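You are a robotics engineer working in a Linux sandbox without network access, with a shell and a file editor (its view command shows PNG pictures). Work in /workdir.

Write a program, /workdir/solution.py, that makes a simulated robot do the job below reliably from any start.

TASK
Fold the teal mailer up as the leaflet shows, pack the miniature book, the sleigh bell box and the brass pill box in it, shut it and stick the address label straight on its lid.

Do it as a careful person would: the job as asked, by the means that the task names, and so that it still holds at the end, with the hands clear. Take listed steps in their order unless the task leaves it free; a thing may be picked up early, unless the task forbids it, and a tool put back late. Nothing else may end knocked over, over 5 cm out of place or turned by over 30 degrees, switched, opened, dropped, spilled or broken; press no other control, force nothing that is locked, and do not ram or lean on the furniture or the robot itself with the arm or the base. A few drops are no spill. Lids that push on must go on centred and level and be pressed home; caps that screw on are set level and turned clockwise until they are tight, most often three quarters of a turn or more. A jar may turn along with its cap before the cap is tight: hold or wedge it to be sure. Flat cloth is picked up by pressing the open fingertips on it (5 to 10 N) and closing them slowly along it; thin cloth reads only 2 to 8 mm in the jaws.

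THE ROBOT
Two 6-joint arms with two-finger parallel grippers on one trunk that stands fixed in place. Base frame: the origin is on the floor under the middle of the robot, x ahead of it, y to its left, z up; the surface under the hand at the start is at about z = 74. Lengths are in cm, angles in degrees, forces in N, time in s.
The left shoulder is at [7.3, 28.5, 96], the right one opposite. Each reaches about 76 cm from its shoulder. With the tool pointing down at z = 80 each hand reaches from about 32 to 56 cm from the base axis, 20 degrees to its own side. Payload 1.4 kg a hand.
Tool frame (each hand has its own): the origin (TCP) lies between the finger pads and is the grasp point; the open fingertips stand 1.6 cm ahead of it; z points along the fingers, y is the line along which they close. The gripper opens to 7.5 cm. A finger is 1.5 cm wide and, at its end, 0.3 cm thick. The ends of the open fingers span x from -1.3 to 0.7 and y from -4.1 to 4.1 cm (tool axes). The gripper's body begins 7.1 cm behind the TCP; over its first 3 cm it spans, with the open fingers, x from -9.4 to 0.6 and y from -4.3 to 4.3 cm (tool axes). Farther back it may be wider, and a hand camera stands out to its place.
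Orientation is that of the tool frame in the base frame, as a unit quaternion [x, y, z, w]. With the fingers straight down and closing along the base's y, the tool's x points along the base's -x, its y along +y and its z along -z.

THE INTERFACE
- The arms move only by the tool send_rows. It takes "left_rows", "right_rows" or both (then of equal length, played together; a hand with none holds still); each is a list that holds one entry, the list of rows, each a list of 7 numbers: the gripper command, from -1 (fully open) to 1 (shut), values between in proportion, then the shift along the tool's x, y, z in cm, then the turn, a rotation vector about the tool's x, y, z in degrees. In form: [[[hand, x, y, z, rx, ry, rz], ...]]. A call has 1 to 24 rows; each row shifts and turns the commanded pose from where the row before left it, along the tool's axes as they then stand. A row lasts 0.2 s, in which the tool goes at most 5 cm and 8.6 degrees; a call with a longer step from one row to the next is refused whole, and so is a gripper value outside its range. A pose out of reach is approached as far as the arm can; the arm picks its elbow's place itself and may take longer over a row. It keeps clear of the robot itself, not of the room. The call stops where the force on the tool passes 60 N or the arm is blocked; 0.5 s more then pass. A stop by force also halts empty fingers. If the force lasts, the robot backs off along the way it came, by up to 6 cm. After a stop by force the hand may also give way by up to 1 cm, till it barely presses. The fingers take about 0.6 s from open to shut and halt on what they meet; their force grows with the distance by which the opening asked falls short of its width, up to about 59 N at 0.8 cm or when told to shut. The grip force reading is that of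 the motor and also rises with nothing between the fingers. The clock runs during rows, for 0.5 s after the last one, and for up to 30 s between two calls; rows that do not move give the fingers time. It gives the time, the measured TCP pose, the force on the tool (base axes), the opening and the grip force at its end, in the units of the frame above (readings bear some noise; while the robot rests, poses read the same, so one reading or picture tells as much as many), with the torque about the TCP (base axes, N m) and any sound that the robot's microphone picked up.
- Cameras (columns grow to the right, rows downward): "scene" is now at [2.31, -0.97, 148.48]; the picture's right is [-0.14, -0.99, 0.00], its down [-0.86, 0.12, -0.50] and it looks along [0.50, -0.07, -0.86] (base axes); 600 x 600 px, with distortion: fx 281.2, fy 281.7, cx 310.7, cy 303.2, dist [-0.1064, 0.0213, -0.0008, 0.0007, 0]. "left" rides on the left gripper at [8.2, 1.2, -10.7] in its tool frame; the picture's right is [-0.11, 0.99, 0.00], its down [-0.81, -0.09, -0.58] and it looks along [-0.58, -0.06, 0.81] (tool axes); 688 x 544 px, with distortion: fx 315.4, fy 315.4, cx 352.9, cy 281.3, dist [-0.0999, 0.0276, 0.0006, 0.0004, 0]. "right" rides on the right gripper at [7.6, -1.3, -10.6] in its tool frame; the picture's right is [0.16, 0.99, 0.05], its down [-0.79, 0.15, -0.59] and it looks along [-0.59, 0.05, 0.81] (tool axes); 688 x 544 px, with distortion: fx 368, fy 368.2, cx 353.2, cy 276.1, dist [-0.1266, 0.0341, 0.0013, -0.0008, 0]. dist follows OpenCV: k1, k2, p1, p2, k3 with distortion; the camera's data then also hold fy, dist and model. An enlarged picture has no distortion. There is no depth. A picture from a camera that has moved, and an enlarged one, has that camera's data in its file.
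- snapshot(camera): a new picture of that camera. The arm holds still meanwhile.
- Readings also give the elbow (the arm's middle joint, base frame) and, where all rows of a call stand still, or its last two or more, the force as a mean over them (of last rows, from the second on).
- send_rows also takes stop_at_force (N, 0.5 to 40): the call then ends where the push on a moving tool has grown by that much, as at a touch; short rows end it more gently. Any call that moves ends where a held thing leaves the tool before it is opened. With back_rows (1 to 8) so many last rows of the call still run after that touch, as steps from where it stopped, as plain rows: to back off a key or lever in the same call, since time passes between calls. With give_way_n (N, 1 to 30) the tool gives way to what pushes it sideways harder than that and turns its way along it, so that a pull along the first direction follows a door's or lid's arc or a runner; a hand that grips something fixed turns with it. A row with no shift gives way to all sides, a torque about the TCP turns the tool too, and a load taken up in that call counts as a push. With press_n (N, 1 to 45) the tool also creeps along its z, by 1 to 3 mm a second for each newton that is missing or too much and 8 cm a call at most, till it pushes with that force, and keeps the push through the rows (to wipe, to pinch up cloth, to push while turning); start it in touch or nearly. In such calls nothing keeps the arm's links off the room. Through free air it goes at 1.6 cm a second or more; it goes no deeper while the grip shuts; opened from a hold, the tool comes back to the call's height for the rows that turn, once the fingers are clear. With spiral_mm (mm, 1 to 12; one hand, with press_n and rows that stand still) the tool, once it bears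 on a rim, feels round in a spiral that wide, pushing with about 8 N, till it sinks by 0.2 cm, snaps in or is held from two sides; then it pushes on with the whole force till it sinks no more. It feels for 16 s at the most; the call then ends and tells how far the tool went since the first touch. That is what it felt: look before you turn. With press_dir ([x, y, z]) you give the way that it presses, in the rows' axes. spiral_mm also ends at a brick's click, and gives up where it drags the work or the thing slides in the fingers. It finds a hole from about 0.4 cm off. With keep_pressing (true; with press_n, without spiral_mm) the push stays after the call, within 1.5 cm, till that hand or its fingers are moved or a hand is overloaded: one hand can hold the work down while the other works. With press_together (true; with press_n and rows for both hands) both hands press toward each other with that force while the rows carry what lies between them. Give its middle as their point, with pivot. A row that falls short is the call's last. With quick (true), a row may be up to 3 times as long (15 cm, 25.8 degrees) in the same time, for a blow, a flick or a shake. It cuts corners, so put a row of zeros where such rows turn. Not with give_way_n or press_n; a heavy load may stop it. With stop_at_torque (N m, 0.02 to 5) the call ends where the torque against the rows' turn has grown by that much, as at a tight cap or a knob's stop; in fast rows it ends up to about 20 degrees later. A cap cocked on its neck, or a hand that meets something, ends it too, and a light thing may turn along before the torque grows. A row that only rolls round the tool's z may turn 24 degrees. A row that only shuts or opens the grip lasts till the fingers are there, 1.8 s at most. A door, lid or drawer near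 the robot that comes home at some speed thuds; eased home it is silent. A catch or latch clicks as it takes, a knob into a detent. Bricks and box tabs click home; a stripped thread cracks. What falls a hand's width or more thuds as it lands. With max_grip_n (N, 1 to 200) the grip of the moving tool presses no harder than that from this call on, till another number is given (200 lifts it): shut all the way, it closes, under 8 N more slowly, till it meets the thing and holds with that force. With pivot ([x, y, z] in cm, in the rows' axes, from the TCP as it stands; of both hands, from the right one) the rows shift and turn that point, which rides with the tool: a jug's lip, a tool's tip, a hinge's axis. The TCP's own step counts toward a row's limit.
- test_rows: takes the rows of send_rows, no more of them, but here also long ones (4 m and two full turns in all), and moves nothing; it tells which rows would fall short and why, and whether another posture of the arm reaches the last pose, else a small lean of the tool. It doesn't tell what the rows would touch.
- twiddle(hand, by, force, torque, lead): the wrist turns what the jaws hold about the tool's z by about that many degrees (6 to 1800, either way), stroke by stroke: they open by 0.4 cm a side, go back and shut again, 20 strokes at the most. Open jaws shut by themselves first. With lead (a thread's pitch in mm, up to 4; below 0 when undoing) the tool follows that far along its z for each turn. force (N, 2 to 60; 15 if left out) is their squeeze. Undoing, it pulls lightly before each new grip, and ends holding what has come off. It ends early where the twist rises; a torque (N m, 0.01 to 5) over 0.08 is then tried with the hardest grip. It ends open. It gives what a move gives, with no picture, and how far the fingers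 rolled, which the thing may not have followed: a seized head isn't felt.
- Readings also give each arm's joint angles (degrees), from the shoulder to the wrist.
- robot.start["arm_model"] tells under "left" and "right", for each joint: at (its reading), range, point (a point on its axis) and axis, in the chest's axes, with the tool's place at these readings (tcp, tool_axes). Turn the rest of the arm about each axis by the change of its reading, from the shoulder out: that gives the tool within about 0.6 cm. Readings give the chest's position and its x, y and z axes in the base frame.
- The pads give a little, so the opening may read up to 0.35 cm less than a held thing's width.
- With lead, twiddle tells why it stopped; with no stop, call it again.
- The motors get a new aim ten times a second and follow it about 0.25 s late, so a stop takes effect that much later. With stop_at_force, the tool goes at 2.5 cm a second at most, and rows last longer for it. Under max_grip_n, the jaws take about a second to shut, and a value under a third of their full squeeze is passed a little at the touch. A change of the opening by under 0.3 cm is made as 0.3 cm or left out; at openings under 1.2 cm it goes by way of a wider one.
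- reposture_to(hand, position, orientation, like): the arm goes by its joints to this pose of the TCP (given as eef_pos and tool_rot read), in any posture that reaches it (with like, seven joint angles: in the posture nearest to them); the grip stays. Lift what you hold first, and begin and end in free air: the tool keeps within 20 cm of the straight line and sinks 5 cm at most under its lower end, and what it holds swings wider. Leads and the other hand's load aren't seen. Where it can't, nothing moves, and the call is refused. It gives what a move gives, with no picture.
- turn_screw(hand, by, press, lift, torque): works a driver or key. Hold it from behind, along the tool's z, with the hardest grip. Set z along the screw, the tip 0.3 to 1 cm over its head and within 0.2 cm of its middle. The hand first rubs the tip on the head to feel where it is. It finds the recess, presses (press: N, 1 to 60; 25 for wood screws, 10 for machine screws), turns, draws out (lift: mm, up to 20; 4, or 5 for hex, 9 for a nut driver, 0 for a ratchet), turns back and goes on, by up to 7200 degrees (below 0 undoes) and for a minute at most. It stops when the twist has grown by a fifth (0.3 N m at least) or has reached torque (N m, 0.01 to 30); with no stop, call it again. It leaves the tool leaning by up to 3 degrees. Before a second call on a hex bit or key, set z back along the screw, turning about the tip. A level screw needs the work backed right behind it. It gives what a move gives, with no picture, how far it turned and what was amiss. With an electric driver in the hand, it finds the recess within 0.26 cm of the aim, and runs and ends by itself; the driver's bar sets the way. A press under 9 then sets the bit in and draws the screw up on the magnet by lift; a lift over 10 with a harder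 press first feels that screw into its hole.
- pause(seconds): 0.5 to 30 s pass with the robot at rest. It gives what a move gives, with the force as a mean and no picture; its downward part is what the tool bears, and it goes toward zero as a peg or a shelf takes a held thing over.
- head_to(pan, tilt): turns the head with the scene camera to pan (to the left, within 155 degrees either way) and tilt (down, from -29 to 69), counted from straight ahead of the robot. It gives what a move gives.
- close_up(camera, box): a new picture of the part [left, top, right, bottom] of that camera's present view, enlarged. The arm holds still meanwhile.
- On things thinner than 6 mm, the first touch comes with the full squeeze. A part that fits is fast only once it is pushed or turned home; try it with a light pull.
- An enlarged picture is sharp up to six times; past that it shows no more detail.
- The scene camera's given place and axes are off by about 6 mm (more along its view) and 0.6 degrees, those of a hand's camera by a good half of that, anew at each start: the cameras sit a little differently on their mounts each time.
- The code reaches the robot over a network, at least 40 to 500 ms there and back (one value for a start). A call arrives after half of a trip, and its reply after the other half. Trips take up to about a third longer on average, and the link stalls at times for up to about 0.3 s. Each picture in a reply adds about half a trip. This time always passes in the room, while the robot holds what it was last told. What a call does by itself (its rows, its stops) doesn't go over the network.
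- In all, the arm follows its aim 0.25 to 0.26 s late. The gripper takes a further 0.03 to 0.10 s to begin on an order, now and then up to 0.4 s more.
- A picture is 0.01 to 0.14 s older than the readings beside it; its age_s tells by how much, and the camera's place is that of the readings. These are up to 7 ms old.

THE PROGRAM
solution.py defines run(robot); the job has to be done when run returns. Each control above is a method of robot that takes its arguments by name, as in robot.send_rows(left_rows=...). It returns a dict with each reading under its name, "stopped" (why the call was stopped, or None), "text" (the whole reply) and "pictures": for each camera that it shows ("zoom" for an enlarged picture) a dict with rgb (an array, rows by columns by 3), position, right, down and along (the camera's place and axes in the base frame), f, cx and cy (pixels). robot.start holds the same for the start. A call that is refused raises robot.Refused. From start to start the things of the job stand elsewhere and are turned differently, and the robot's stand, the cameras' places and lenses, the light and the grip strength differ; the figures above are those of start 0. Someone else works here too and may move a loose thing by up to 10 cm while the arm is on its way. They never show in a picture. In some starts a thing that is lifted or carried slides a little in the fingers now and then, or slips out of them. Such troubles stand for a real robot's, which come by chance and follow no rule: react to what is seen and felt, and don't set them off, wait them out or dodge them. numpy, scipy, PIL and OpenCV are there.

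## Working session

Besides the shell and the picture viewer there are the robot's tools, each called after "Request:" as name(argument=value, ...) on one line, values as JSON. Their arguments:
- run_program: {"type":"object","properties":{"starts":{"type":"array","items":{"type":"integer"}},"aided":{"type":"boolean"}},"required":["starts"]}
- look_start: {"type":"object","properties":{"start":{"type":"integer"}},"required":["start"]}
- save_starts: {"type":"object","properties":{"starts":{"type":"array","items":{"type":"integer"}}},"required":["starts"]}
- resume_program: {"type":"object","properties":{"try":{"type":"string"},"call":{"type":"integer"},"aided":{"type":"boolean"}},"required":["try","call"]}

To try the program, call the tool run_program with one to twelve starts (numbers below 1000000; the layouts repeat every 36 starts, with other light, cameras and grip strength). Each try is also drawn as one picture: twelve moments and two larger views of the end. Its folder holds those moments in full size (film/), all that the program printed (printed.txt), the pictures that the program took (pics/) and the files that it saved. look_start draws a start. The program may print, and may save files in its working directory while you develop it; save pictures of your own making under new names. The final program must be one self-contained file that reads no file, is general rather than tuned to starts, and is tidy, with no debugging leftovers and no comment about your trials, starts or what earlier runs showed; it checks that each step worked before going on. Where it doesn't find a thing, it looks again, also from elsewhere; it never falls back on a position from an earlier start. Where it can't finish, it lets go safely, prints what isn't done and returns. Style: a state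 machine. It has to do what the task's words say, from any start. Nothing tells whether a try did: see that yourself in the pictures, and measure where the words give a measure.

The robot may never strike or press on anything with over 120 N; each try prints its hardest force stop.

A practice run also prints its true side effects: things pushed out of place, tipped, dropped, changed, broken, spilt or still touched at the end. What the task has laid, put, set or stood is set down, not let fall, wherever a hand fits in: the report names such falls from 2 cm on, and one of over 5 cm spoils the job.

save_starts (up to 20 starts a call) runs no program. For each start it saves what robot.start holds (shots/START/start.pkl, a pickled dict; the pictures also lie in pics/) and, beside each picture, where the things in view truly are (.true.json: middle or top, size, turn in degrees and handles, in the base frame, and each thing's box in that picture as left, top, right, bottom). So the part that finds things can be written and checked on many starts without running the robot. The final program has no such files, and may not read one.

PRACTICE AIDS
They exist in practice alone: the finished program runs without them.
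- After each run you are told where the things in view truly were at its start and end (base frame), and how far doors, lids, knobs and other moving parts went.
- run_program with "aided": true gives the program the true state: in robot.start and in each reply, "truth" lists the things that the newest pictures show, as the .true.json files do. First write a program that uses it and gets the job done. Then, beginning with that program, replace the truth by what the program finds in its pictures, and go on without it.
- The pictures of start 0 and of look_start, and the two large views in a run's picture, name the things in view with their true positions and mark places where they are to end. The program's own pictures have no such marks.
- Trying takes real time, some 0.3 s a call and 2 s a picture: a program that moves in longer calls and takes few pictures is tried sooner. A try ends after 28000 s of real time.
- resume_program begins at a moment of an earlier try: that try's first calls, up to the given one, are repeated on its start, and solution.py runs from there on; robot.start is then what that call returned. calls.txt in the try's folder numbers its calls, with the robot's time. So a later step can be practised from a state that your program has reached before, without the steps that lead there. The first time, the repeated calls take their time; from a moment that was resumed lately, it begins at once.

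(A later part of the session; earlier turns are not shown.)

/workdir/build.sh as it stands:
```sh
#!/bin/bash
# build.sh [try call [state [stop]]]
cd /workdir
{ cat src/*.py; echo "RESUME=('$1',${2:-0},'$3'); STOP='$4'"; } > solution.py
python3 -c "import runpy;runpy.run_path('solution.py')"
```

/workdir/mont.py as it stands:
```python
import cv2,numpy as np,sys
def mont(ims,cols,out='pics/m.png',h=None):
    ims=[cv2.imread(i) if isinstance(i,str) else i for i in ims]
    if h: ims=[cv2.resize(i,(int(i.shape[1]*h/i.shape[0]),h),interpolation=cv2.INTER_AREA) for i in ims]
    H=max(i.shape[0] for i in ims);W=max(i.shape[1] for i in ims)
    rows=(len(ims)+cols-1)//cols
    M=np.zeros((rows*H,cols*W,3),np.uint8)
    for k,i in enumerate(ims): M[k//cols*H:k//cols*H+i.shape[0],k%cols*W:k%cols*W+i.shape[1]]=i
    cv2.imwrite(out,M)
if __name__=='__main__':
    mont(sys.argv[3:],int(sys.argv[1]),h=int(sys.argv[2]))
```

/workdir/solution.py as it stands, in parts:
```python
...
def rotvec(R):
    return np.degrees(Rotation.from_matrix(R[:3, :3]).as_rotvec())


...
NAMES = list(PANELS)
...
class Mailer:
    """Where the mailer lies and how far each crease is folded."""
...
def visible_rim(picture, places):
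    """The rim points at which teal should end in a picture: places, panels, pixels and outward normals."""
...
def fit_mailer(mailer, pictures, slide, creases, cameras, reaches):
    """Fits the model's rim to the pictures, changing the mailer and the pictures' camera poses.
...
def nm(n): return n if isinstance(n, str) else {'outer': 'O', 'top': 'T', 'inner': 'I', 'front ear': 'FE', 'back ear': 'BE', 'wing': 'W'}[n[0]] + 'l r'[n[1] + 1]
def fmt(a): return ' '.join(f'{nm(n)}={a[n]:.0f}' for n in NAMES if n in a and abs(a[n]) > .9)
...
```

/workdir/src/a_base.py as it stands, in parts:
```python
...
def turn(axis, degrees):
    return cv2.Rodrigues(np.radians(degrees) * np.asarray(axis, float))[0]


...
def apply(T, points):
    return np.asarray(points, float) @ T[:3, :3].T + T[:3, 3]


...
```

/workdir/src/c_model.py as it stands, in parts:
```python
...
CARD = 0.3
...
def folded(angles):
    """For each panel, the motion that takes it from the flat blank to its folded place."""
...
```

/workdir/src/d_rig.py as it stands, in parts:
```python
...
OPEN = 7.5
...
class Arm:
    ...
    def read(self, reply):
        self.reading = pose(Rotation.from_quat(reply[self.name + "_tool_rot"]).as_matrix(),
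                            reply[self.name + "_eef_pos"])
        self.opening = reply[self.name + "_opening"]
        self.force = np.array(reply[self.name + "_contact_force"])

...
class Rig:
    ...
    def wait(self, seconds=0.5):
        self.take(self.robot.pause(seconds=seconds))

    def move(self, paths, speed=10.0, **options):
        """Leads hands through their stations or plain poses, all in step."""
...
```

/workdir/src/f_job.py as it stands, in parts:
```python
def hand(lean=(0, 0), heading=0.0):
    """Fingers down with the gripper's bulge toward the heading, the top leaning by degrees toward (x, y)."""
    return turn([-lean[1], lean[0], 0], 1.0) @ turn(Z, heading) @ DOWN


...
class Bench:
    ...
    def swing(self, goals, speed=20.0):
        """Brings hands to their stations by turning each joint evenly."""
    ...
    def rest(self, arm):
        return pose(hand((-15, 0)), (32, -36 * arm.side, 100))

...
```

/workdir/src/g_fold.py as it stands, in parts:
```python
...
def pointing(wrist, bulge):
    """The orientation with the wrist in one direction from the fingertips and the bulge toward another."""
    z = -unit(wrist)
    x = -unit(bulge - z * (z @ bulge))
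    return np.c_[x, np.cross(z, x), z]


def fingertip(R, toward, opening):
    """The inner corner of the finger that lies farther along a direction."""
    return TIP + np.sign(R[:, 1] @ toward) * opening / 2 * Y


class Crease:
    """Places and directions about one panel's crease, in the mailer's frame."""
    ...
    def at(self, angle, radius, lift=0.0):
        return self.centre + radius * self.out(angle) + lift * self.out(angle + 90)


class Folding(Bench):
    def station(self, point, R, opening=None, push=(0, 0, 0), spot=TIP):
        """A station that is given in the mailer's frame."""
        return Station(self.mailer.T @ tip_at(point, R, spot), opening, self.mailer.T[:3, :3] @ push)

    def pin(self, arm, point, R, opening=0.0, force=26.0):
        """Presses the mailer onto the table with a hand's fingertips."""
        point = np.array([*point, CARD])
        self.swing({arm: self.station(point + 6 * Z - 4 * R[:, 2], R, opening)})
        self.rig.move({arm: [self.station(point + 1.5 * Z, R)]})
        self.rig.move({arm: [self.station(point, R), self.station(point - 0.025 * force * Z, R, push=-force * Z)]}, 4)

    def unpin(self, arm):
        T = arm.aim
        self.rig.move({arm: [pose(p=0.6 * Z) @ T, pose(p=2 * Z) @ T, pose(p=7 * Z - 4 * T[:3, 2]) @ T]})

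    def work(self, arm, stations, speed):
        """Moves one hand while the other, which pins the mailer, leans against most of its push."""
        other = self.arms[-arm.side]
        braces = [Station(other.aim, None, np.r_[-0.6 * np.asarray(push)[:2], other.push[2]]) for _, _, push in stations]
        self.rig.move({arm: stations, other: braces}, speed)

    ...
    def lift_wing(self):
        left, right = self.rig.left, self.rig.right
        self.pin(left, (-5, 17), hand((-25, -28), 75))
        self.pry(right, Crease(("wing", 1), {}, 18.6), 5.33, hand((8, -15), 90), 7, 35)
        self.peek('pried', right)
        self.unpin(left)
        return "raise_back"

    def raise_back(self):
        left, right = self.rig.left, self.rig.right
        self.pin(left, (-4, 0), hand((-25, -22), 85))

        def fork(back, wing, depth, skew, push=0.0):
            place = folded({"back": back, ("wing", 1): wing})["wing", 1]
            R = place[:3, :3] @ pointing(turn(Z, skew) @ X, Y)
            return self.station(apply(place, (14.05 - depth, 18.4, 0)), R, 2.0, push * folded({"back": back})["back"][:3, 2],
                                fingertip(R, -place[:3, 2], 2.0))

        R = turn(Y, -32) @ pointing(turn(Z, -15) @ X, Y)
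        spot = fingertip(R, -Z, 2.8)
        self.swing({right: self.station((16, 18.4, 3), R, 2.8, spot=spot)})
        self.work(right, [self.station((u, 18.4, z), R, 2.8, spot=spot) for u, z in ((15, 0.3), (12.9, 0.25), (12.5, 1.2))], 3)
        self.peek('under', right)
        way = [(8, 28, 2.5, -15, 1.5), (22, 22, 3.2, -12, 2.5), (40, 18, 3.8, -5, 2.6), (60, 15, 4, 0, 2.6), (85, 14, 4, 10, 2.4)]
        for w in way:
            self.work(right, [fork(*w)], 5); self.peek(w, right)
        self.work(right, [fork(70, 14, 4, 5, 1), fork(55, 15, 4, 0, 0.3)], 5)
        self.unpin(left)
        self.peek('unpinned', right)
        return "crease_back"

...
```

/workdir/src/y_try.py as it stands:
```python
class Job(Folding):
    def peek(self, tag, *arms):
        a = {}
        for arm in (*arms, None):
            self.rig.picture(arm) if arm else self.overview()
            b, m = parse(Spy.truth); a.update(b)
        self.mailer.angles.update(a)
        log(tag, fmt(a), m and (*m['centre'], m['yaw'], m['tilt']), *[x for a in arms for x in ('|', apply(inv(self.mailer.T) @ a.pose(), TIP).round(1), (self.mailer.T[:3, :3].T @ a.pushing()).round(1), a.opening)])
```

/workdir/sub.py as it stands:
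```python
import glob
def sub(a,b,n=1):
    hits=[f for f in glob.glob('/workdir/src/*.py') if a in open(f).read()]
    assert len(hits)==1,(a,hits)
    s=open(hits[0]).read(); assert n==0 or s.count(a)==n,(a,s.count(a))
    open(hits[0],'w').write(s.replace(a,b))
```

View /workdir/pics/m.png

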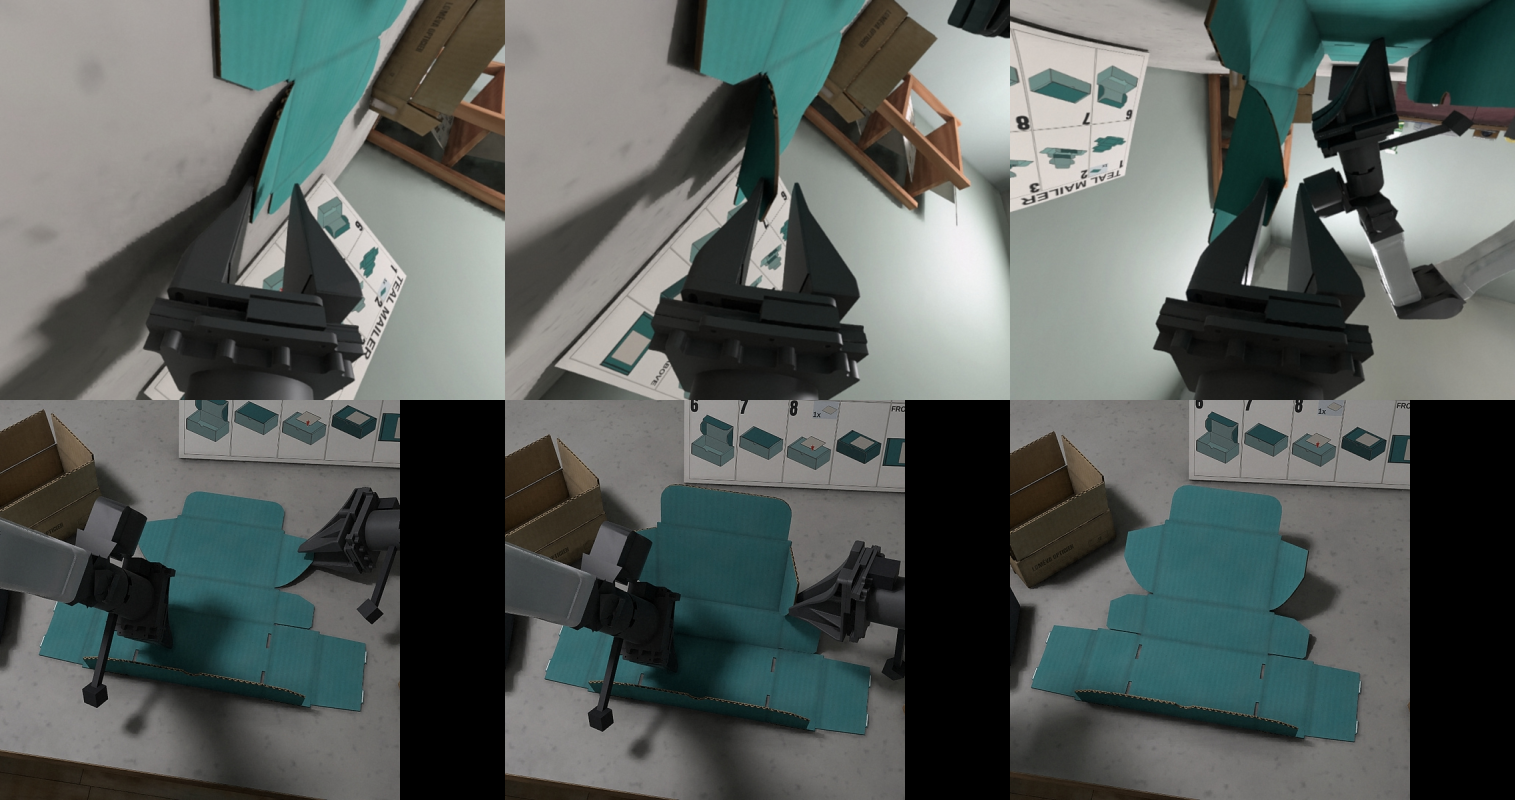

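```bash
cd /workdir && cat > e.py <<'EOF'
from sub import sub
s=open('src/g_fold.py').read()
s=s[:s.index('    def raise_back')].replace('5.33, hand((8, -15), 90), 7, 35)','5.33, hand((8, -15), 90), 7, 45)')+'''    def on_wing(self, back, depth=2.3, opening=0.0, push=0.0):
        """The right hand's station on the lid's wing, by which it turns the back wall like a page."""
        wing, skew = (np.interp(back, (0, 30, 60, 90, 115, 140), row) for row in ((29, 22, 14, 10, -2, -16), (-15, -12, -2, 10, 17, 22)))
        places = folded({"back": back, "lid": 3 * push, ("wing", 1): wing})
        R = places["wing", 1][:3, :3] @ pointing(turn(Z, skew) @ X, Y)
        return self.station(apply(places["wing", 1], (14.05 - depth, 18.6, CARD / 2)), R, opening, push * places["lid"][:3, 2])

    def raise_back(self):
        left, right = self.rig.left, self.rig.right
        self.pin(left, (-4, -1), hand((-25, -22), 85))
        R = turn(Y, -30) @ pointing(turn(Z, -15) @ X, Y)
        edge = Crease(("wing", 1), {}, 18.1).at(self.mailer.angles["wing", 1], 5.33, -0.55)
        def near(depth, opening): return self.station(edge + depth * R[:, 2], R, opening, spot=fingertip(R, -Z, opening))
        self.swing({right: near(-3, 3.0)})
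        self.work(right, [near(-1, 3.0), near(2.2, 3.0)], 3)
        self.peek('under', right)
        self.rig.move({right: [near(2.2, 1.2), self.on_wing(0)]}, 2, max_grip_n=18)
        self.rig.wait(1)
        self.peek('pinched', right)
        for w in ((8, 20), (30, 45), (60, 78)):
            self.work(right, [self.on_wing(b, push=2.6) for b in w], 5); self.peek(w, right)
        self.work(right, [self.on_wing(60, push=1), self.on_wing(42)], 5)
        self.unpin(left)
        self.peek('unpinned', right)
        return "crease_back"

    def crease_back(self):
        left, right = self.rig.left, self.rig.right
        self.pin(left, (-21.5, 0), hand((-28, 0), 0), OPEN, 30)
        for w in ((55, 70, 85), (100, 115), (128, 139)):
            self.work(right, [self.on_wing(b, push=2.3) for b in w], 5); self.peek(w, right, left)
        self.rig.wait(12)
        self.work(right, [self.on_wing(b) for b in (130, 115, 100, 85)], 6)
        self.work(right, [self.on_wing(85, opening=2.5)] * 4 + [self.on_wing(85, -3, 2.5)], 6)
        self.peek('free', right, left)
        self.swing({right: self.rest(right)})
        self.unpin(left)
        self.swing({left: self.rest(left)})
        self.peek('end')
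        return "next"
'''
open('src/g_fold.py','w').write(s)
EOF
python3 e.py; ./build.sh 023_start15 89 lift_wing next; python3 dry.py raise_back,crease_back 42.3 .6 -102 front=82,Wr=21
```

```text
-- raise_back
-- crease_back
time 75
```

Request:
resume_program(try="023_start15", call=89, aided=true)

```text
start 15: the program ran to its end; ended at 286 s after 63 calls; force stops 0; side effects: none; picture: runs/024_start15/film.png
truly, at the start (base frame, cm): teal mailer middle [42.3, 0.6, 74.4], turned -102.0 degrees; miniature book middle [30.2, -32.8, 75.7], turned 15.0 degrees; teal mailer inside top [42.7, 0.6, 74.5], turned -102.0 degrees; sleigh bell box middle [31.5, -45.4, 75.8], turned -6.0 degrees; brass pill box middle [34.5, -39.5, 75.7], turned -63.0 degrees; address label middle [44.6, 35.9, 81.7], turned -89.0 degrees; order tray middle [32.0, -39.6, 74.9], turned -169.0 degrees; teal mailer right inner wall middle [38.1, -18.8, 74.4], turned to 0.0 degrees (shut 90.0, open 0.0); label feeder middle [48.3, 35.9, 78.0], turned -89.0 degrees; teal mailer right wall top middle [38.8, -15.5, 74.4], turned to 0.0 degrees (shut 90.0, open 0.0); teal mailer right front ear middle [31.0, -9.3, 74.4], turned to -0.0 degrees (shut 90.0, open 0.0); teal mailer right outer wall middle [39.6, -12.1, 74.4], turned to -0.0 degrees (shut 90.0, open 0.0); teal mailer left inner wall middle [46.5, 20.1, 74.4], turned to 0.0 degrees (shut 90.0, open 0.0); teal mailer right back ear middle [48.5, -13.1, 74.4], turned to 0.0 degrees (shut 90.0, open 0.0); teal mailer left front ear middle [36.2, 14.4, 74.4], turned to -0.0 degrees (shut 90.0, open 0.0); mailing carton left flap middle [62.1, 33.3, 83.6], turned to 7.0 degrees (shut -90.0, open 60.0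)
truly, at the end (base frame, cm): teal mailer middle [41.2, 1.3, 74.4], turned -108.0 degrees; miniature book middle [30.2, -32.8, 75.7], turned 15.0 degrees; teal mailer inside top [41.6, 1.2, 74.6], turned -108.0 degrees; sleigh bell box middle [31.5, -45.4, 75.8], turned -6.0 degrees; brass pill box middle [34.5, -39.5, 75.7], turned -63.0 degrees; address label middle [44.6, 35.9, 81.7], turned -89.0 degrees; order tray middle [32.0, -39.6, 74.9], turned -169.0 degrees; label feeder middle [48.3, 35.9, 78.0], turned -89.0 degrees; teal mailer right lid wing middle [46.2, -11.9, 86.2], turned to 2.1 degrees (shut 90.0, open 0.0); teal mailer right inner wall middle [35.2, -17.7, 74.5], turned to -0.0 degrees (shut 90.0, open 0.0); teal mailer left front ear middle [38.7, 14.8, 77.4], turned to -1.1 degrees (shut 90.0, open 0.0); teal mailer left inner wall middle [47.2, 20.3, 74.4], turned to 0.1 degrees (shut 90.0, open 0.0); teal mailer right wall top middle [36.2, -14.4, 74.5], turned to -0.0 degrees (shut 90.0, open 0.0); mailing carton left flap middle [62.1, 33.3, 83.6], turned to 7.0 degrees (shut -90.0, open 60.0); teal mailer left wall top middle [46.2, 17.0, 74.4], turned to 0.3 degrees (shut 90.0, open 0.0); teal mailer right back ear middle [43.9, -12.3, 77.3], turned to -1.3 degrees (shut 90.0, open 0.0)
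truly, parts that move: teal mailer right inner wall turns from 90 (shut) to 0 (open) degrees: 0 at the start, 0 to 0 on the way, -0 at the end; teal mailer right wall top turns from 90 (shut) to 0 (open) degrees: 0 at the start, 0 to 0 on the way, -0 at the end; teal mailer right front ear turns from 90 (shut) to 0 (open) degrees: -0 at the start, -5.4 to -0 on the way, -1.1 at the end; teal mailer right outer wall turns from 90 (shut) to 0 (open) degrees: -0 at the start, -1.2 to 0.5 on the way, 0.5 at the end; teal mailer left inner wall turns from 90 (shut) to 0 (open) degrees: 0 at the start, 0 to 1.1 on the way, 0.1 at the end; teal mailer right back ear turns from 90 (shut) to 0 (open) degrees: 0 at the start, -2.4 to 0 on the way, -1.3 at the end; teal mailer left front ear turns from 90 (shut) to 0 (open) degrees: -0 at the start, -5.4 to -0 on the way, -1.1 at the end; mailing carton left flap turns from -90 (shut) to 60 (open) degrees: 7 at the start, 7 to 7 on the way, 7 at the end
```

```bash
cd /workdir && ./lg
```

```text
09:16:59
runs/024_start15
[89] STATE lift_wing cpu 0.36
[96] pry True [-7.12 -0.6  -1.47]
[99] pried Wr=15 (42.4, 0.6, 74.4, -102.0, 0) | [13.1 18.6  3.2] [ 0.  -0.3  0.5] 2.99
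[101] STATE raise_back cpu 0.55
[108] under front=82 FEl=-1 Wr=15 (42.4, 0.5, 74.4, -102.0, 0) | [12.2 19.3  1.6] [-2.7  1.  -1.2] 2.99
[112] pinched front=82 back=2 lid=-2 FEl=-1 Wr=28 (42.4, 0.5, 74.4, -102.0, 0) | [11.4 18.7  1.9] [-0.6  0.7 -0.9] 0.26
[115] (8, 20) front=82 back=20 lid=6 FEl=-1 Wr=26 (42.4, 0.5, 74.4, -102.0, 0) | [11.4 17.1  6.2] [ 1.3 -2.3  3.1] 0.26
[118] (30, 45) front=82 back=44 lid=6 FEl=-1 Wr=20 (42.4, 0.5, 74.4, -102.0, 0) | [11.5 13.8  9.6] [ 2.3 -4.   4. ] 0.26
[121] (60, 78) front=82 back=82 lid=2 FEl=-1 Wr=13 (42.3, 0.5, 74.4, -102.0, 0) | [12.   6.9 11.7] [ 0.1 -2.8  1.9] 0.26
[125] unpinned front=82 back=41 FEl=-1 Wr=18 (42.5, 0.7, 74.5, -103.0, 0) | [11.7 14.5  9. ] [-1.6  0.8  0.3] 0.26
[126] STATE crease_back cpu 0.95
[133] (55, 70, 85) lid=4 Ol=2 FEl=-1 BEl=-1 Wr=8 (42.4, 0.9, 75.2, -104.0, 4) | [11.3  5.4 13.1] [ 3.  -2.2 -0.8] 0.26 | [-21.9  -0.9  -0.8] [  0.9   1.3 -29.4] 7.5
[137] (100, 115) Ol=2 Tl=1 Il=1 FEl=-1 BEl=-2 FEr=-1 Wr=-4 (41.9, 1.0, 75.4, -105.0, 4) | [11.1 -0.8 11.7] [ 2.6 -0.3 -1.9] 0.26 | [-21.9  -0.9  -0.8] [  0.9   1.1 -29.4] 7.48
[141] (128, 139) Ol=2 FEl=-1 BEl=-3 Or=-1 FEr=-1 BEr=-2 Wr=-17 (41.2, 1.3, 74.7, -107.0, 2) | [11.2 -4.6  8.5] [ 1.9  1.  -2.5] 0.26 | [-21.9  -1.   -0.8] [  0.9   0.9 -29.5] 7.48
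[147] free FEl=-1 BEl=-1 BEr=-1 Wr=2 (41.2, 1.3, 74.4, -107.0, 0) | [17.1  5.6 12.9] [-1.6  1.   0.5] 2.45 | [-21.9  -1.   -0.8] [  0.9   0.1 -29.4] 7.48
[151] end FEl=-1 BEr=-1 Wr=2 (41.2, 1.3, 74.4, -108.0, 0)
[152] END next
```

```bash
cd /workdir && cat > vt.py <<'EOF'
import sys,types,pickle,glob,time
S=types.ModuleType('S'); sys.modules['S']=S; exec(compile(open('/workdir/solution.py').read(),'solution.py','exec'),S.__dict__)
from S import *
S.log=print
from mont import mont
def ang(**a): return {n:v for n in NAMES for k,v in a.items() if k in (nm(n),nm(n)[:-1])}
def load(run,n):
    f=glob.glob(f'/workdir/runs/{run}*/p{n:03d}_*.pk')[0]; d=pickle.load(open(f,'rb')); p=object.__new__(Picture)
    vars(p).update(d); p.rgb=cv2.imread(f[:-2]+'jpg')[...,::-1].copy(); p.arm=None if f[-4]=='s' else f[-4]
    return p
def mailer_of(p):
    m=Mailer(p.M[0].copy()); m.angles.update(p.M[1]); return m
def draw(p,m,scale=1):
    im=cv2.resize(p.rgb[...,::-1],None,fx=scale,fy=scale).copy()
    for x in visible_rim(p,m.places())[2]: cv2.circle(im,tuple(int(round((v+.5)*scale-.5)) for v in x),1,(0,0,255),-1)
    return im
def show(m,e=None,k=None):
    print(m.T[:3,3],round(rotvec(m.T)[2],1),fmt(m.angles),'' if e is None else ' '.join(f'{nm(n)}:{int(b)}/{int(a)}' for n,a,b in zip(NAMES,e,k) if a))
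EOF
python3 - <<'EOF'
from vt import *
ims=[]
for n in (151,147):
  p=load('024',n); m=mailer_of(p); m.angles.update(ang(back=85,lid=0,W=0)); t=time.time()
  e,k,c=fit_mailer(m,[p],2,{n:10 for n in ('front','back','lid',('wing',1))},[(.05,.05)],(2.5,1.5,.8,.4,.2,.2)); show(m,e,k); print(time.time()-t,np.sqrt(np.diag(c))[:7]); ims.append(draw(p,m))
mont(ims,2)
EOF
```

```text
[42.36  0.88 74.65] -107.5 front=82 back=94 lid=-17 FEl=-1 BEl=-1 Or=-1 FEr=-1 BEr=-1 Wr=-1 floor:16/83 front:4/82 back:1/4 lid:2/4 tuck:53/53 Ol:6/16 Tl:0/2 Il:13/49 FEl:5/24 BEl:2/14 Wl:31/33 Or:2/17 Tr:0/2 Ir:13/49 FEr:3/24 BEr:12/20 Wr:21/33
0.06804943084716797 [0.09 0.08 0.1  5.65 0.4  0.52 1.1 ]
[42.68  0.76 74.65] -107.2 front=66 back=97 lid=-19 Ol=2 FEl=-1 BEl=-3 Or=-1 FEr=-1 BEr=-2 floor:38/83 front:36/82 back:0/4 lid:2/4 tuck:52/53 Ol:1/16 Tl:0/2 Il:0/49 FEl:11/24 BEl:1/14 Wl:33/33 Or:0/18 Tr:0/2 Ir:17/49 FEr:6/24 BEr:8/20 Wr:23/32
0.06458282470703125 [0.09 0.08 0.1  4.27 0.33 0.5  1.07]
```

View /workdir/pics/m.png

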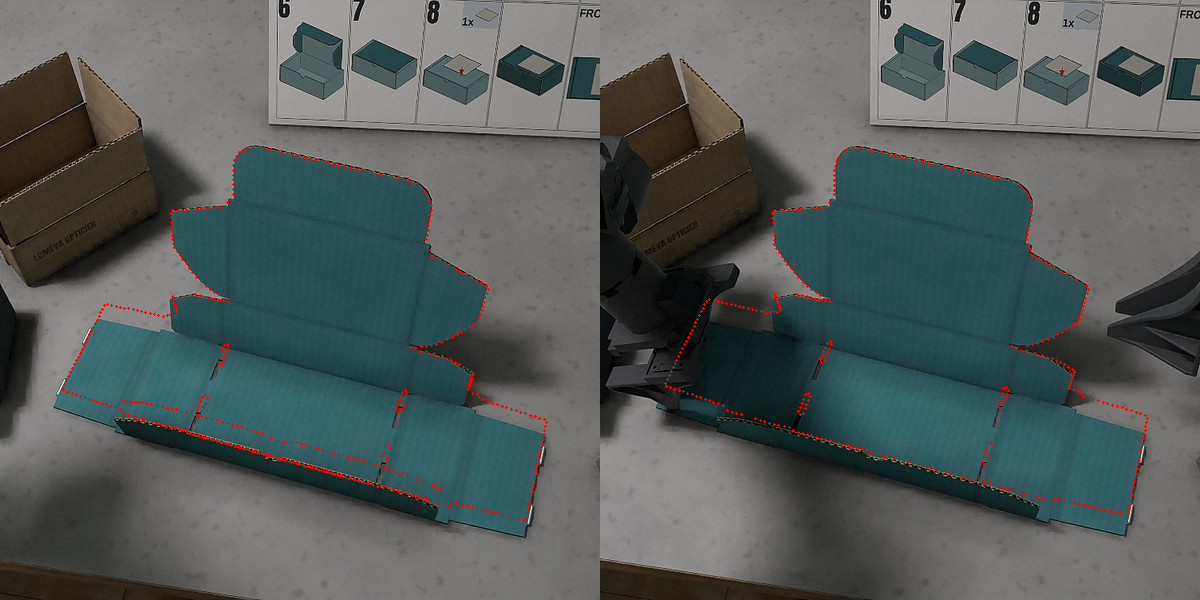

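```bash
cd /workdir && ls . src runs && wc -l src/* && cat build.sh && cat src/a_base.py src/b_arm.py
```

```text
.:
build.sh
cal1.py
cal2.py
cal3.py
cal4.py
dry.py
e.py
exp1.py
exp2.py
exp3.py
geo.py
k1.py
lg
mont.py
opt.py
pics
runs
shots
solution.py
src
start0
sub.py
tips.py
top.py
tr.py
vt.py

runs:
002_start2
004_start3
005_start3
005_start39
005_start75
006_start15
006_start29
007_start15
007_start29
008_start35
009_start15
010_start15
011_start15
012_start15
013_start15
014_start15
015_start15
016_start15
017_start15
018_start15
019_start15
020_start15
021_start15
022_start15
023_start15
024_start15

src:
a_base.py
b_arm.py
c_model.py
d_rig.py
e_vision.py
f_job.py
g_fold.py
y_try.py
z_dev.py
   42 src/a_base.py
   50 src/b_arm.py
  101 src/c_model.py
  191 src/d_rig.py
  224 src/e_vision.py
  107 src/f_job.py
  147 src/g_fold.py
   10 src/y_try.py
   68 src/z_dev.py
  940 total
#!/bin/bash
# build.sh [try call [state [stop]]]
cd /workdir
{ cat src/*.py; echo "RESUME=('$1',${2:-0},'$3'); STOP='$4'"; } > solution.py
python3 -c "import runpy;runpy.run_path('solution.py')"
import math
from collections import namedtuple

import numpy as np
import cv2
from scipy.spatial.transform import Rotation
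from scipy.optimize import least_squares

HANDS = ("left", "right")
X, Y, Z = np.eye(3)


def unit(v):
    v = np.asarray(v, float)
    return v / np.linalg.norm(v)


def turn(axis, degrees):
    return cv2.Rodrigues(np.radians(degrees) * np.asarray(axis, float))[0]


def rotvec(R):
    return np.degrees(Rotation.from_matrix(R[:3, :3]).as_rotvec())


def pose(R=np.eye(3), p=(0, 0, 0)):
    T = np.eye(4)
    T[:3, :3], T[:3, 3] = R, p
    return T


def inv(T):
    return pose(T[:3, :3].T, -T[:3, :3].T @ T[:3, 3])


def apply(T, points):
    return np.asarray(points, float) @ T[:3, :3].T + T[:3, 3]


def about(point, axis, degrees):
    R = turn(axis, degrees)
    return pose(R, point - R @ np.asarray(point, float))


DOWN = np.diag([-1.0, 1.0, -1.0])


class Kinematics:
    """One arm's chain (a swivel, three pitch joints, a side tilt, a roll), sized from the robot's model."""

    def __init__(self, start, hand):
        model = start["arm_model"][hand]
        used = [i for i, (low, high) in enumerate(model["range"]) if high > low]
        points = np.array(model["point"])[used] + start["chest position"]
        at, tilt_axis = np.array(model["at"])[used], unit(model["axis"][used[4]])
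        self.range = np.array(model["range"])[used]
        self.range[4] -= self.range[4].mean()
        self.base = np.r_[points[0, :2], points[1, 2]]
        wrist = points[4] + tilt_axis * ((points[3] - points[4]) @ tilt_axis)
        self.lengths = np.linalg.norm(np.diff([self.base, *points[1:4], wrist], axis=0), axis=1)
        self.crook = np.degrees(np.arccos(unit(points[3] - points[2])[2])) - at[1] - at[2]
        self.wrist = np.array(model["tool_axes"]) @ (wrist - model["tcp"] - start["chest position"])

    def chain(self, q):
        """The tool's pose, and a point and the direction of each joint's axis."""
        swivel = turn(Z, q[0])
        pitches = np.radians([90, q[1], q[1] + q[2] + self.crook, q[1] + q[2] + q[3]])
        links = self.lengths[:, None] * (np.outer(np.sin(pitches), swivel[:, 0]) + np.outer(np.cos(pitches), Z))
        joints = self.base + np.cumsum(links, axis=0)
        R = swivel @ turn(Y, q[1] + q[2] + q[3]) @ turn(X, q[4])
        axes = np.array([Z, swivel[:, 1], swivel[:, 1], swivel[:, 1], R[:, 0], R[:, 2]])
        R = R @ turn(Z, q[5])
        return pose(R, joints[3] - R @ self.wrist), np.array([self.base, *joints, joints[3]]), axes

    def solve(self, T, zeros=0.0):
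        """Joint angles for a pose, and their least distance from a joint's end (negative out of reach)."""
        wrist = apply(T, self.wrist) - self.base
        swivel = math.degrees(math.atan2(wrist[1], wrist[0]))
        R = turn(Z, -swivel) @ T[:3, :3]
        pitch = math.pi - math.atan2(R[0, 2], -R[2, 2])
        tilt = -math.asin(max(-1.0, min(1.0, R[1, 2])))
        roll = math.atan2(R[1, 0], R[1, 1])
        offset, upper, fore, neck = self.lengths
        out = math.hypot(wrist[0], wrist[1]) - offset - neck * math.sin(pitch)
        up = wrist[2] - neck * math.cos(pitch)
        stretch = (out * out + up * up - upper * upper - fore * fore) / (2 * upper * fore)
        elbow = math.acos(max(-1.0, min(1.0, stretch)))
        shoulder = math.atan2(out, up) - math.atan2(fore * math.sin(elbow), upper + fore * math.cos(elbow))
        elbow -= math.radians(self.crook)
        q = np.r_[swivel, np.degrees([shoulder, elbow, pitch - shoulder - elbow, tilt, roll])] - zeros
        spare = min((q - self.range[:, 0]).min(), (self.range[:, 1] - q).min(), 200 * (1 - abs(stretch)))
        return q, spare
```

```bash
cd /workdir && cat src/c_model.py src/d_rig.py
```

```text
# The mailer's frame: x to its right, y toward the lid, z up from the table under its floor.
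CARD = 0.3
HALF_LONG, HALF_WIDE, HIGH = 9.82, 5.9, 6.31
EAR_X, WING_X, ROLL = 9.49, 8.72, 0.67
LID_Y, TUCK_Y = 12.23, 23.66


def mirrored(points, sx=1, sy=1):
    return [(sx * x, sy * y) for x, y in points]


def cut_pattern():
    """Each panel's parent, a point on its crease, the way it extends, and its outline."""
    def across(points):
        return points + mirrored(points, sx=-1)[::-1]

    def along(points):
        return points + mirrored(points, sy=-1)[::-1]

    top, inner = HALF_LONG + HIGH, HALF_LONG + HIGH + ROLL
    ear = [(EAR_X, 6.3), (14.5, 6.3), (14.9, 6.7), (14.9, 10.4), (12.42, 11.76), (EAR_X, 11.93)]
    wing = [(WING_X, 12.47), (9.55, 12.6), (10.4, 12.97), (11.2, 13.55), (12.1, 14.45), (13.05, 15.7),
            (14.05, 17.27), (14.05, 21.1), (WING_X, 22.95)]
    panels = {
        "floor": (None, (0, 0), Y, across([(HALF_LONG, -HALF_WIDE), (HALF_LONG, HALF_WIDE)])),
        "front": ("floor", (0, -HALF_WIDE), -Y,
                  across([(0.3, -11.1), (0.85, -11.5), (1.05, -12.14), (EAR_X, -12.14), (EAR_X, -HALF_WIDE)])),
        "back": ("floor", (0, HALF_WIDE), Y, across([(EAR_X, HALF_WIDE), (EAR_X, LID_Y)])),
        "lid": ("back", (0, LID_Y), Y, across([(WING_X, LID_Y), (WING_X, TUCK_Y)])),
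        "tuck": ("lid", (0, TUCK_Y), Y,
                 across([(8.22, TUCK_Y), (8.22, 26.95), (8.04, 27.87), (7.52, 28.65), (6.74, 29.17), (5.82, 29.35)])),
    }
    for s in (-1, 1):
        panels["outer", s] = ("floor", (s * HALF_LONG, 0), s * X,
                              mirrored(along([(HALF_LONG, HALF_WIDE), (10.4, 6.05), (top, 6.05)]), s))
        panels["top", s] = (("outer", s), (s * top, 0), s * X, mirrored(along([(top, 5.63), (inner, 5.61)]), s))
        panels["inner", s] = (("top", s), (s * inner, 0), s * X, mirrored(along([(inner, 5.61), (22.8, 5.33)]), s))
        panels["front ear", s] = ("front", (s * EAR_X, 0), s * X, mirrored(ear, s, -1))
        panels["back ear", s] = ("back", (s * EAR_X, 0), s * X, mirrored(ear, s))
        panels["wing", s] = ("lid", (s * WING_X, 0), s * X, mirrored(wing, s))
    return panels


PANELS = cut_pattern()
SLOTS = [mirrored([(8.88, 1.86), (9.36, 1.86), (9.36, 4.33), (8.88, 4.33)], sx, sy)
         for sx in (-1, 1) for sy in (-1, 1)]


def folded(angles):
    """For each panel, the motion that takes it from the flat blank to its folded place."""
    places = {}
    for name, (parent, crease, outward, _) in PANELS.items():
        places[name] = np.eye(4) if parent is None else places[parent] @ about(
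            np.array([*crease, CARD / 2]), (outward[1], -outward[0], 0), angles.get(name, 0.0))
    return places


class Picture:
    """A picture with its camera's lens and pose."""

    def __init__(self, data):
        self.rgb = np.asarray(data["rgb"])
        axes = Rotation.from_matrix(np.array([data["right"], data["down"], data["along"]]).T).as_matrix()
        self.T = pose(axes, data["position"])
        self.focal = np.array([data["f"], data.get("fy", data["f"])])
        self.centre = np.array([data["cx"], data["cy"]])
        self.dist = np.array(data.get("dist", np.zeros(5)), float)

    def pixels(self, points):
        """Pixels of points that are given in the camera's own frame."""
        depth = np.maximum(points[..., 2], 0.05)
        x, y = points[..., 0] / depth, points[..., 1] / depth
        k1, k2, p1, p2, _ = self.dist
        r = np.minimum(x * x + y * y, 4.0)
        gain = 1 + k1 * r + k2 * r * r
        bent = np.stack([x * gain + 2 * p1 * x * y + p2 * (r + 2 * x * x),
                         y * gain + 2 * p2 * x * y + p1 * (r + 2 * y * y)], -1)
        return np.clip(bent * self.focal + self.centre, -2e4, 2e4)

    def project(self, points):
        return self.pixels(apply(inv(self.T), points))

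    def rays(self, pixels):
        flat = (np.asarray(pixels, float).reshape(-1, 1, 2) - self.centre) / self.focal
        flat = cv2.undistortPoints(flat, np.eye(3), self.dist).reshape(-1, 2)
        return np.c_[flat, np.ones(len(flat))] @ self.T[:3, :3].T

    def on_level(self, pixels, z):
        rays = self.rays(pixels)
        return self.T[:3, 3] + rays * ((z - self.T[2, 3]) / rays[:, 2:])

    def shows(self, pixels, margin=2):
        size = np.array(self.rgb.shape[1::-1])
        return ((pixels >= margin) & (pixels <= size - 1 - margin)).all(-1)


def sample(image, pixels):
    pixels = pixels.astype(np.float32)
    return cv2.remap(image, pixels[..., 0], pixels[..., 1], cv2.INTER_LINEAR, borderMode=cv2.BORDER_REPLICATE)


class Trouble(Exception):
    """A step of the job cannot be carried out."""


OPEN = 7.5
FRICTION_LAG = np.array([0.14, 0.33, 0.27, 0.2, 0.3, 0.3])
JOINT_STIFFNESS = np.array([78.0, 78.0, 78.0, 11.0, 11.0, 11.0])
TIP = np.array([0.1, 0.0, 1.6])
MID_POSTURE = np.array([0.0, 30.0, 100.0, 35.0, 0.0, 0.0])
# Spreads of an arm's errors: joint zeros, gains and bends, swivel play, link lengths, base, camera aim.
ARM_SPREAD = np.repeat([2.5, 0.25, 0.2, 0.15, 0.23, 0.9, 0.8, 0.3], [6, 6, 6, 1, 4, 3, 3, 3])


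def twist(x, centre=np.zeros(3)):
    return pose(p=x[:3]) @ about(centre, x[3:], 1.0)


def between(A, B, share):
    return pose(A[:3, :3] @ turn(rotvec(inv(A) @ B), share), A[:3, 3] + share * (B[:3, 3] - A[:3, 3]))


def apart(A, B):
    return np.linalg.norm(A[:3, 3] - B[:3, 3]), np.linalg.norm(rotvec(inv(A) @ B))


# A hand's pose, its opening (None keeps it) and the force in newtons that its fingertips exert there.
Station = namedtuple("Station", "pose opening push", defaults=(None, (0.0, 0.0, 0.0)))


class Arm:
    """An arm's readings and command, and the calibration that links them to the hand's true pose."""

    def __init__(self, start, name):
        self.name, self.side = name, 1 if name == "right" else -1
        self.kinematics = Kinematics(start, name)
        self.read(start)
        self.command, self.grip = self.reading, self.opening
        self.given_mount = inv(self.reading) @ Picture(start["pictures"][name]).T
        self.camera_at = self.given_mount[:3, 3]
        self.errors, self.lead = np.zeros(len(ARM_SPREAD)), np.zeros(6)
        self.trim, self.sightings = np.zeros(3), []
        self.aim, self.push = self.pose(), np.zeros(3)

    def read(self, reply):
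        self.reading = pose(Rotation.from_quat(reply[self.name + "_tool_rot"]).as_matrix(),
                            reply[self.name + "_eef_pos"])
        self.opening = reply[self.name + "_opening"]
        self.force = np.array(reply[self.name + "_contact_force"])

    def mount(self):
        return pose(self.given_mount[:3, :3] @ turn(self.errors[29:], 1.0), self.camera_at)

    def model(self, q, play, slopes=False):
        """The true tool pose at these joint readings, and if asked how it changes with the errors."""
        e = self.errors
        swing = (q - MID_POSTURE - [35 * self.side, 0, 0, 0, 0, 0]) / [50, 50, 50, 50, 50, 80]
        T, points, axes = self.kinematics.chain(
            q + e[:6] + e[6:12] * swing + e[12:18] * swing ** 2 + np.eye(6)[0] * e[18] * play)
        links = np.diff(points[:5], axis=0) / self.kinematics.lengths[:, None]
        T = twist(e[23:29], points[0]) @ pose(p=e[19:23] @ links) @ T
        if not slopes:
            return T
        camera = T @ self.mount()
        joints = np.c_[np.radians(np.cross(axes, camera[:3, 3] - points)), axes]
        base = np.c_[np.radians(np.cross(np.eye(3), camera[:3, 3] - points[0])), np.eye(3)]
        return T, np.vstack([joints, joints * swing[:, None], joints * swing[:, None] ** 2, joints[0] * play,
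                             np.c_[links, 0 * links], np.eye(6)[:3], base,
                             np.c_[np.zeros((3, 3)), camera[:3, :3].T]]).T

    def play(self):
        return self.lead[0] / FRICTION_LAG[0]

    def at(self, q):
        return pose(p=self.trim) @ self.model(q, self.play())

    def pose(self):
        return self.at(self.kinematics.solve(self.reading)[0])

    def joints_for(self, T):
        """The joint readings at which the hand truly has this pose, and their spare range."""
        T = pose(p=-self.trim) @ T
        q, spare = self.kinematics.solve(T)
        for _ in range(3):
            q, spare = self.kinematics.solve(self.kinematics.chain(q + self.errors[:6])[0]
                                             @ inv(self.model(q, self.play())) @ T, self.errors[:6])
        return q, spare

    def give(self, q):
        """By how many degrees each joint yields to a newton at the fingertips, along each axis."""
        T, points, axes = self.kinematics.chain(q)
        return np.degrees(np.cross(axes, apply(T, TIP) - points) / 100 / JOINT_STIFFNESS[:, None])

    def pushing(self):
        """The force that the fingertips exert, from how far the joints lag behind their command."""
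        q, wanted = (self.kinematics.solve(T)[0] for T in (self.reading, self.command))
        return np.linalg.lstsq(self.give(q), wanted - self.lead - q, rcond=None)[0]

    def calibrate(self):
        """Fits the errors to the camera poses that were measured against the mailer."""
        for _ in range(5):
            H, g = np.diag(ARM_SPREAD ** -2.0), -self.errors / ARM_SPREAD ** 2
            for q, play, seen, spread in self.sightings:
                T, J = self.model(q, play, slopes=True)
                camera = T @ self.mount()
                miss = np.r_[seen[:3, 3] - camera[:3, 3], rotvec(seen @ inv(camera))]
                weight = np.linalg.inv(spread + 0.08 ** 2 * np.eye(6))
                H, g = H + J.T @ weight @ J, g + J.T @ weight @ miss
            self.errors = self.errors + np.linalg.solve(H, g)


class Rig:
    """Moves the hands along paths of true poses and takes pictures."""

    def __init__(self, robot):
        self.robot = robot
        self.left, self.right = (Arm(robot.start, name) for name in HANDS)
        self.arms = {-1: self.left, 1: self.right}
        self.scene_mount = np.eye(4)
        self.heard = ""

    def take(self, reply):
        for arm in self.arms.values():
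            arm.read(reply)
        self.heard += "".join(line for line in reply["text"].splitlines(True) if "sound" in line or "heard" in line)
        return reply

    def wait(self, seconds=0.5):
        self.take(self.robot.pause(seconds=seconds))

    def move(self, paths, speed=10.0, **options):
        """Leads hands through their stations or plain poses, all in step."""
        tracks = {arm: [Station(arm.aim, arm.grip, arm.push)] for arm in paths}
        for stations in zip(*paths.values()):
            legs = {}
            for arm, station in zip(paths, stations):
                start, (T, opening, push) = tracks[arm][-1], station if isinstance(station, tuple) else Station(station)
                legs[arm] = (start, Station(T, start.opening if opening is None else opening, np.array(push, float)))
            rows = max(max(np.divide((*apart(a.pose, b.pose), np.linalg.norm(a.push - b.push)),
                                     (0.2 * speed, min(7.0, 2.5 + 0.5 * speed), 2.5))) for a, b in legs.values())
            rows = max(1, math.ceil(rows - 0.02))
            for arm, (a, b) in legs.items():
                tracks[arm] += [Station(between(a.pose, b.pose, share), a.opening + share * (b.opening - a.opening),
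                                        a.push + share * (b.push - a.push)) for share in np.arange(1, rows + 1) / rows]
        return self.follow({arm: track[1:] for arm, track in tracks.items()}, options)

    def follow(self, tracks, options):
        joints = {arm: [arm.joints_for(T) for T, _, _ in [Station(arm.aim)] + track] for arm, track in tracks.items()}
        for arm, postures in joints.items():
            worst = min(postures[1:], key=lambda posture: posture[1])
            if worst[1] < 0.5:
                raise Trouble(f"the {arm.name} hand cannot reach along its path (joints {worst[0].round()})")
        for first in range(0, len(next(iter(tracks.values()))), 24):
            rows = {}
            for arm, track in tracks.items():
                rows[arm.name + "_rows"] = [[self.row(arm, track[k], joints[arm][k][0], joints[arm][k + 1][0])
                                             for k in range(first, min(first + 24, len(track)))]]
            reply = self.take(self.robot.send_rows(**rows, **options))
            if reply["stopped"] or "out of reach" in reply["text"]:
                for arm in tracks:
                    arm.command, arm.aim, arm.push = arm.reading, arm.pose(), np.zeros(3)
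                raise Trouble(f"a move was cut short ({reply['stopped']})")
        return reply

    @staticmethod
    def row(arm, station, before, after):
        """The row for one step; each joint's command leads by what friction and the push hold it back."""
        arm.aim, arm.grip, arm.push = station
        arm.lead = np.clip(arm.lead + after - before, -FRICTION_LAG, FRICTION_LAG)
        command = arm.kinematics.chain(after + arm.lead + arm.give(after) @ arm.push)[0]
        step = inv(arm.command) @ command
        shift, spin = step[:3, 3], rotvec(step)
        share = 1 / max(1.0, np.linalg.norm(shift) / 4.9, np.linalg.norm(spin) / 8.5)
        arm.command = arm.command @ pose(turn(spin, share), shift * share)
        return [float(v) for v in (np.clip(1 - 2 * arm.grip / OPEN, -1, 1), *shift * share, *spin * share)]

    def picture(self, arm=None, box=None):
        """A picture from a hand's camera or the head's, with the camera's calibrated pose."""
        name = arm.name if arm else "scene"
        if box is None:
            picture = Picture(self.robot.snapshot(camera=name)["pictures"][name])
        else:
            picture = Picture(self.robot.close_up(camera=name, box=[int(v) for v in box])["pictures"]["zoom"])
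        picture.arm = arm
        if arm:
            arm.reading = picture.T @ inv(arm.given_mount)
            picture.T = arm.pose() @ arm.mount()
        else:
            picture.T = picture.T @ self.scene_mount
        return picture
```

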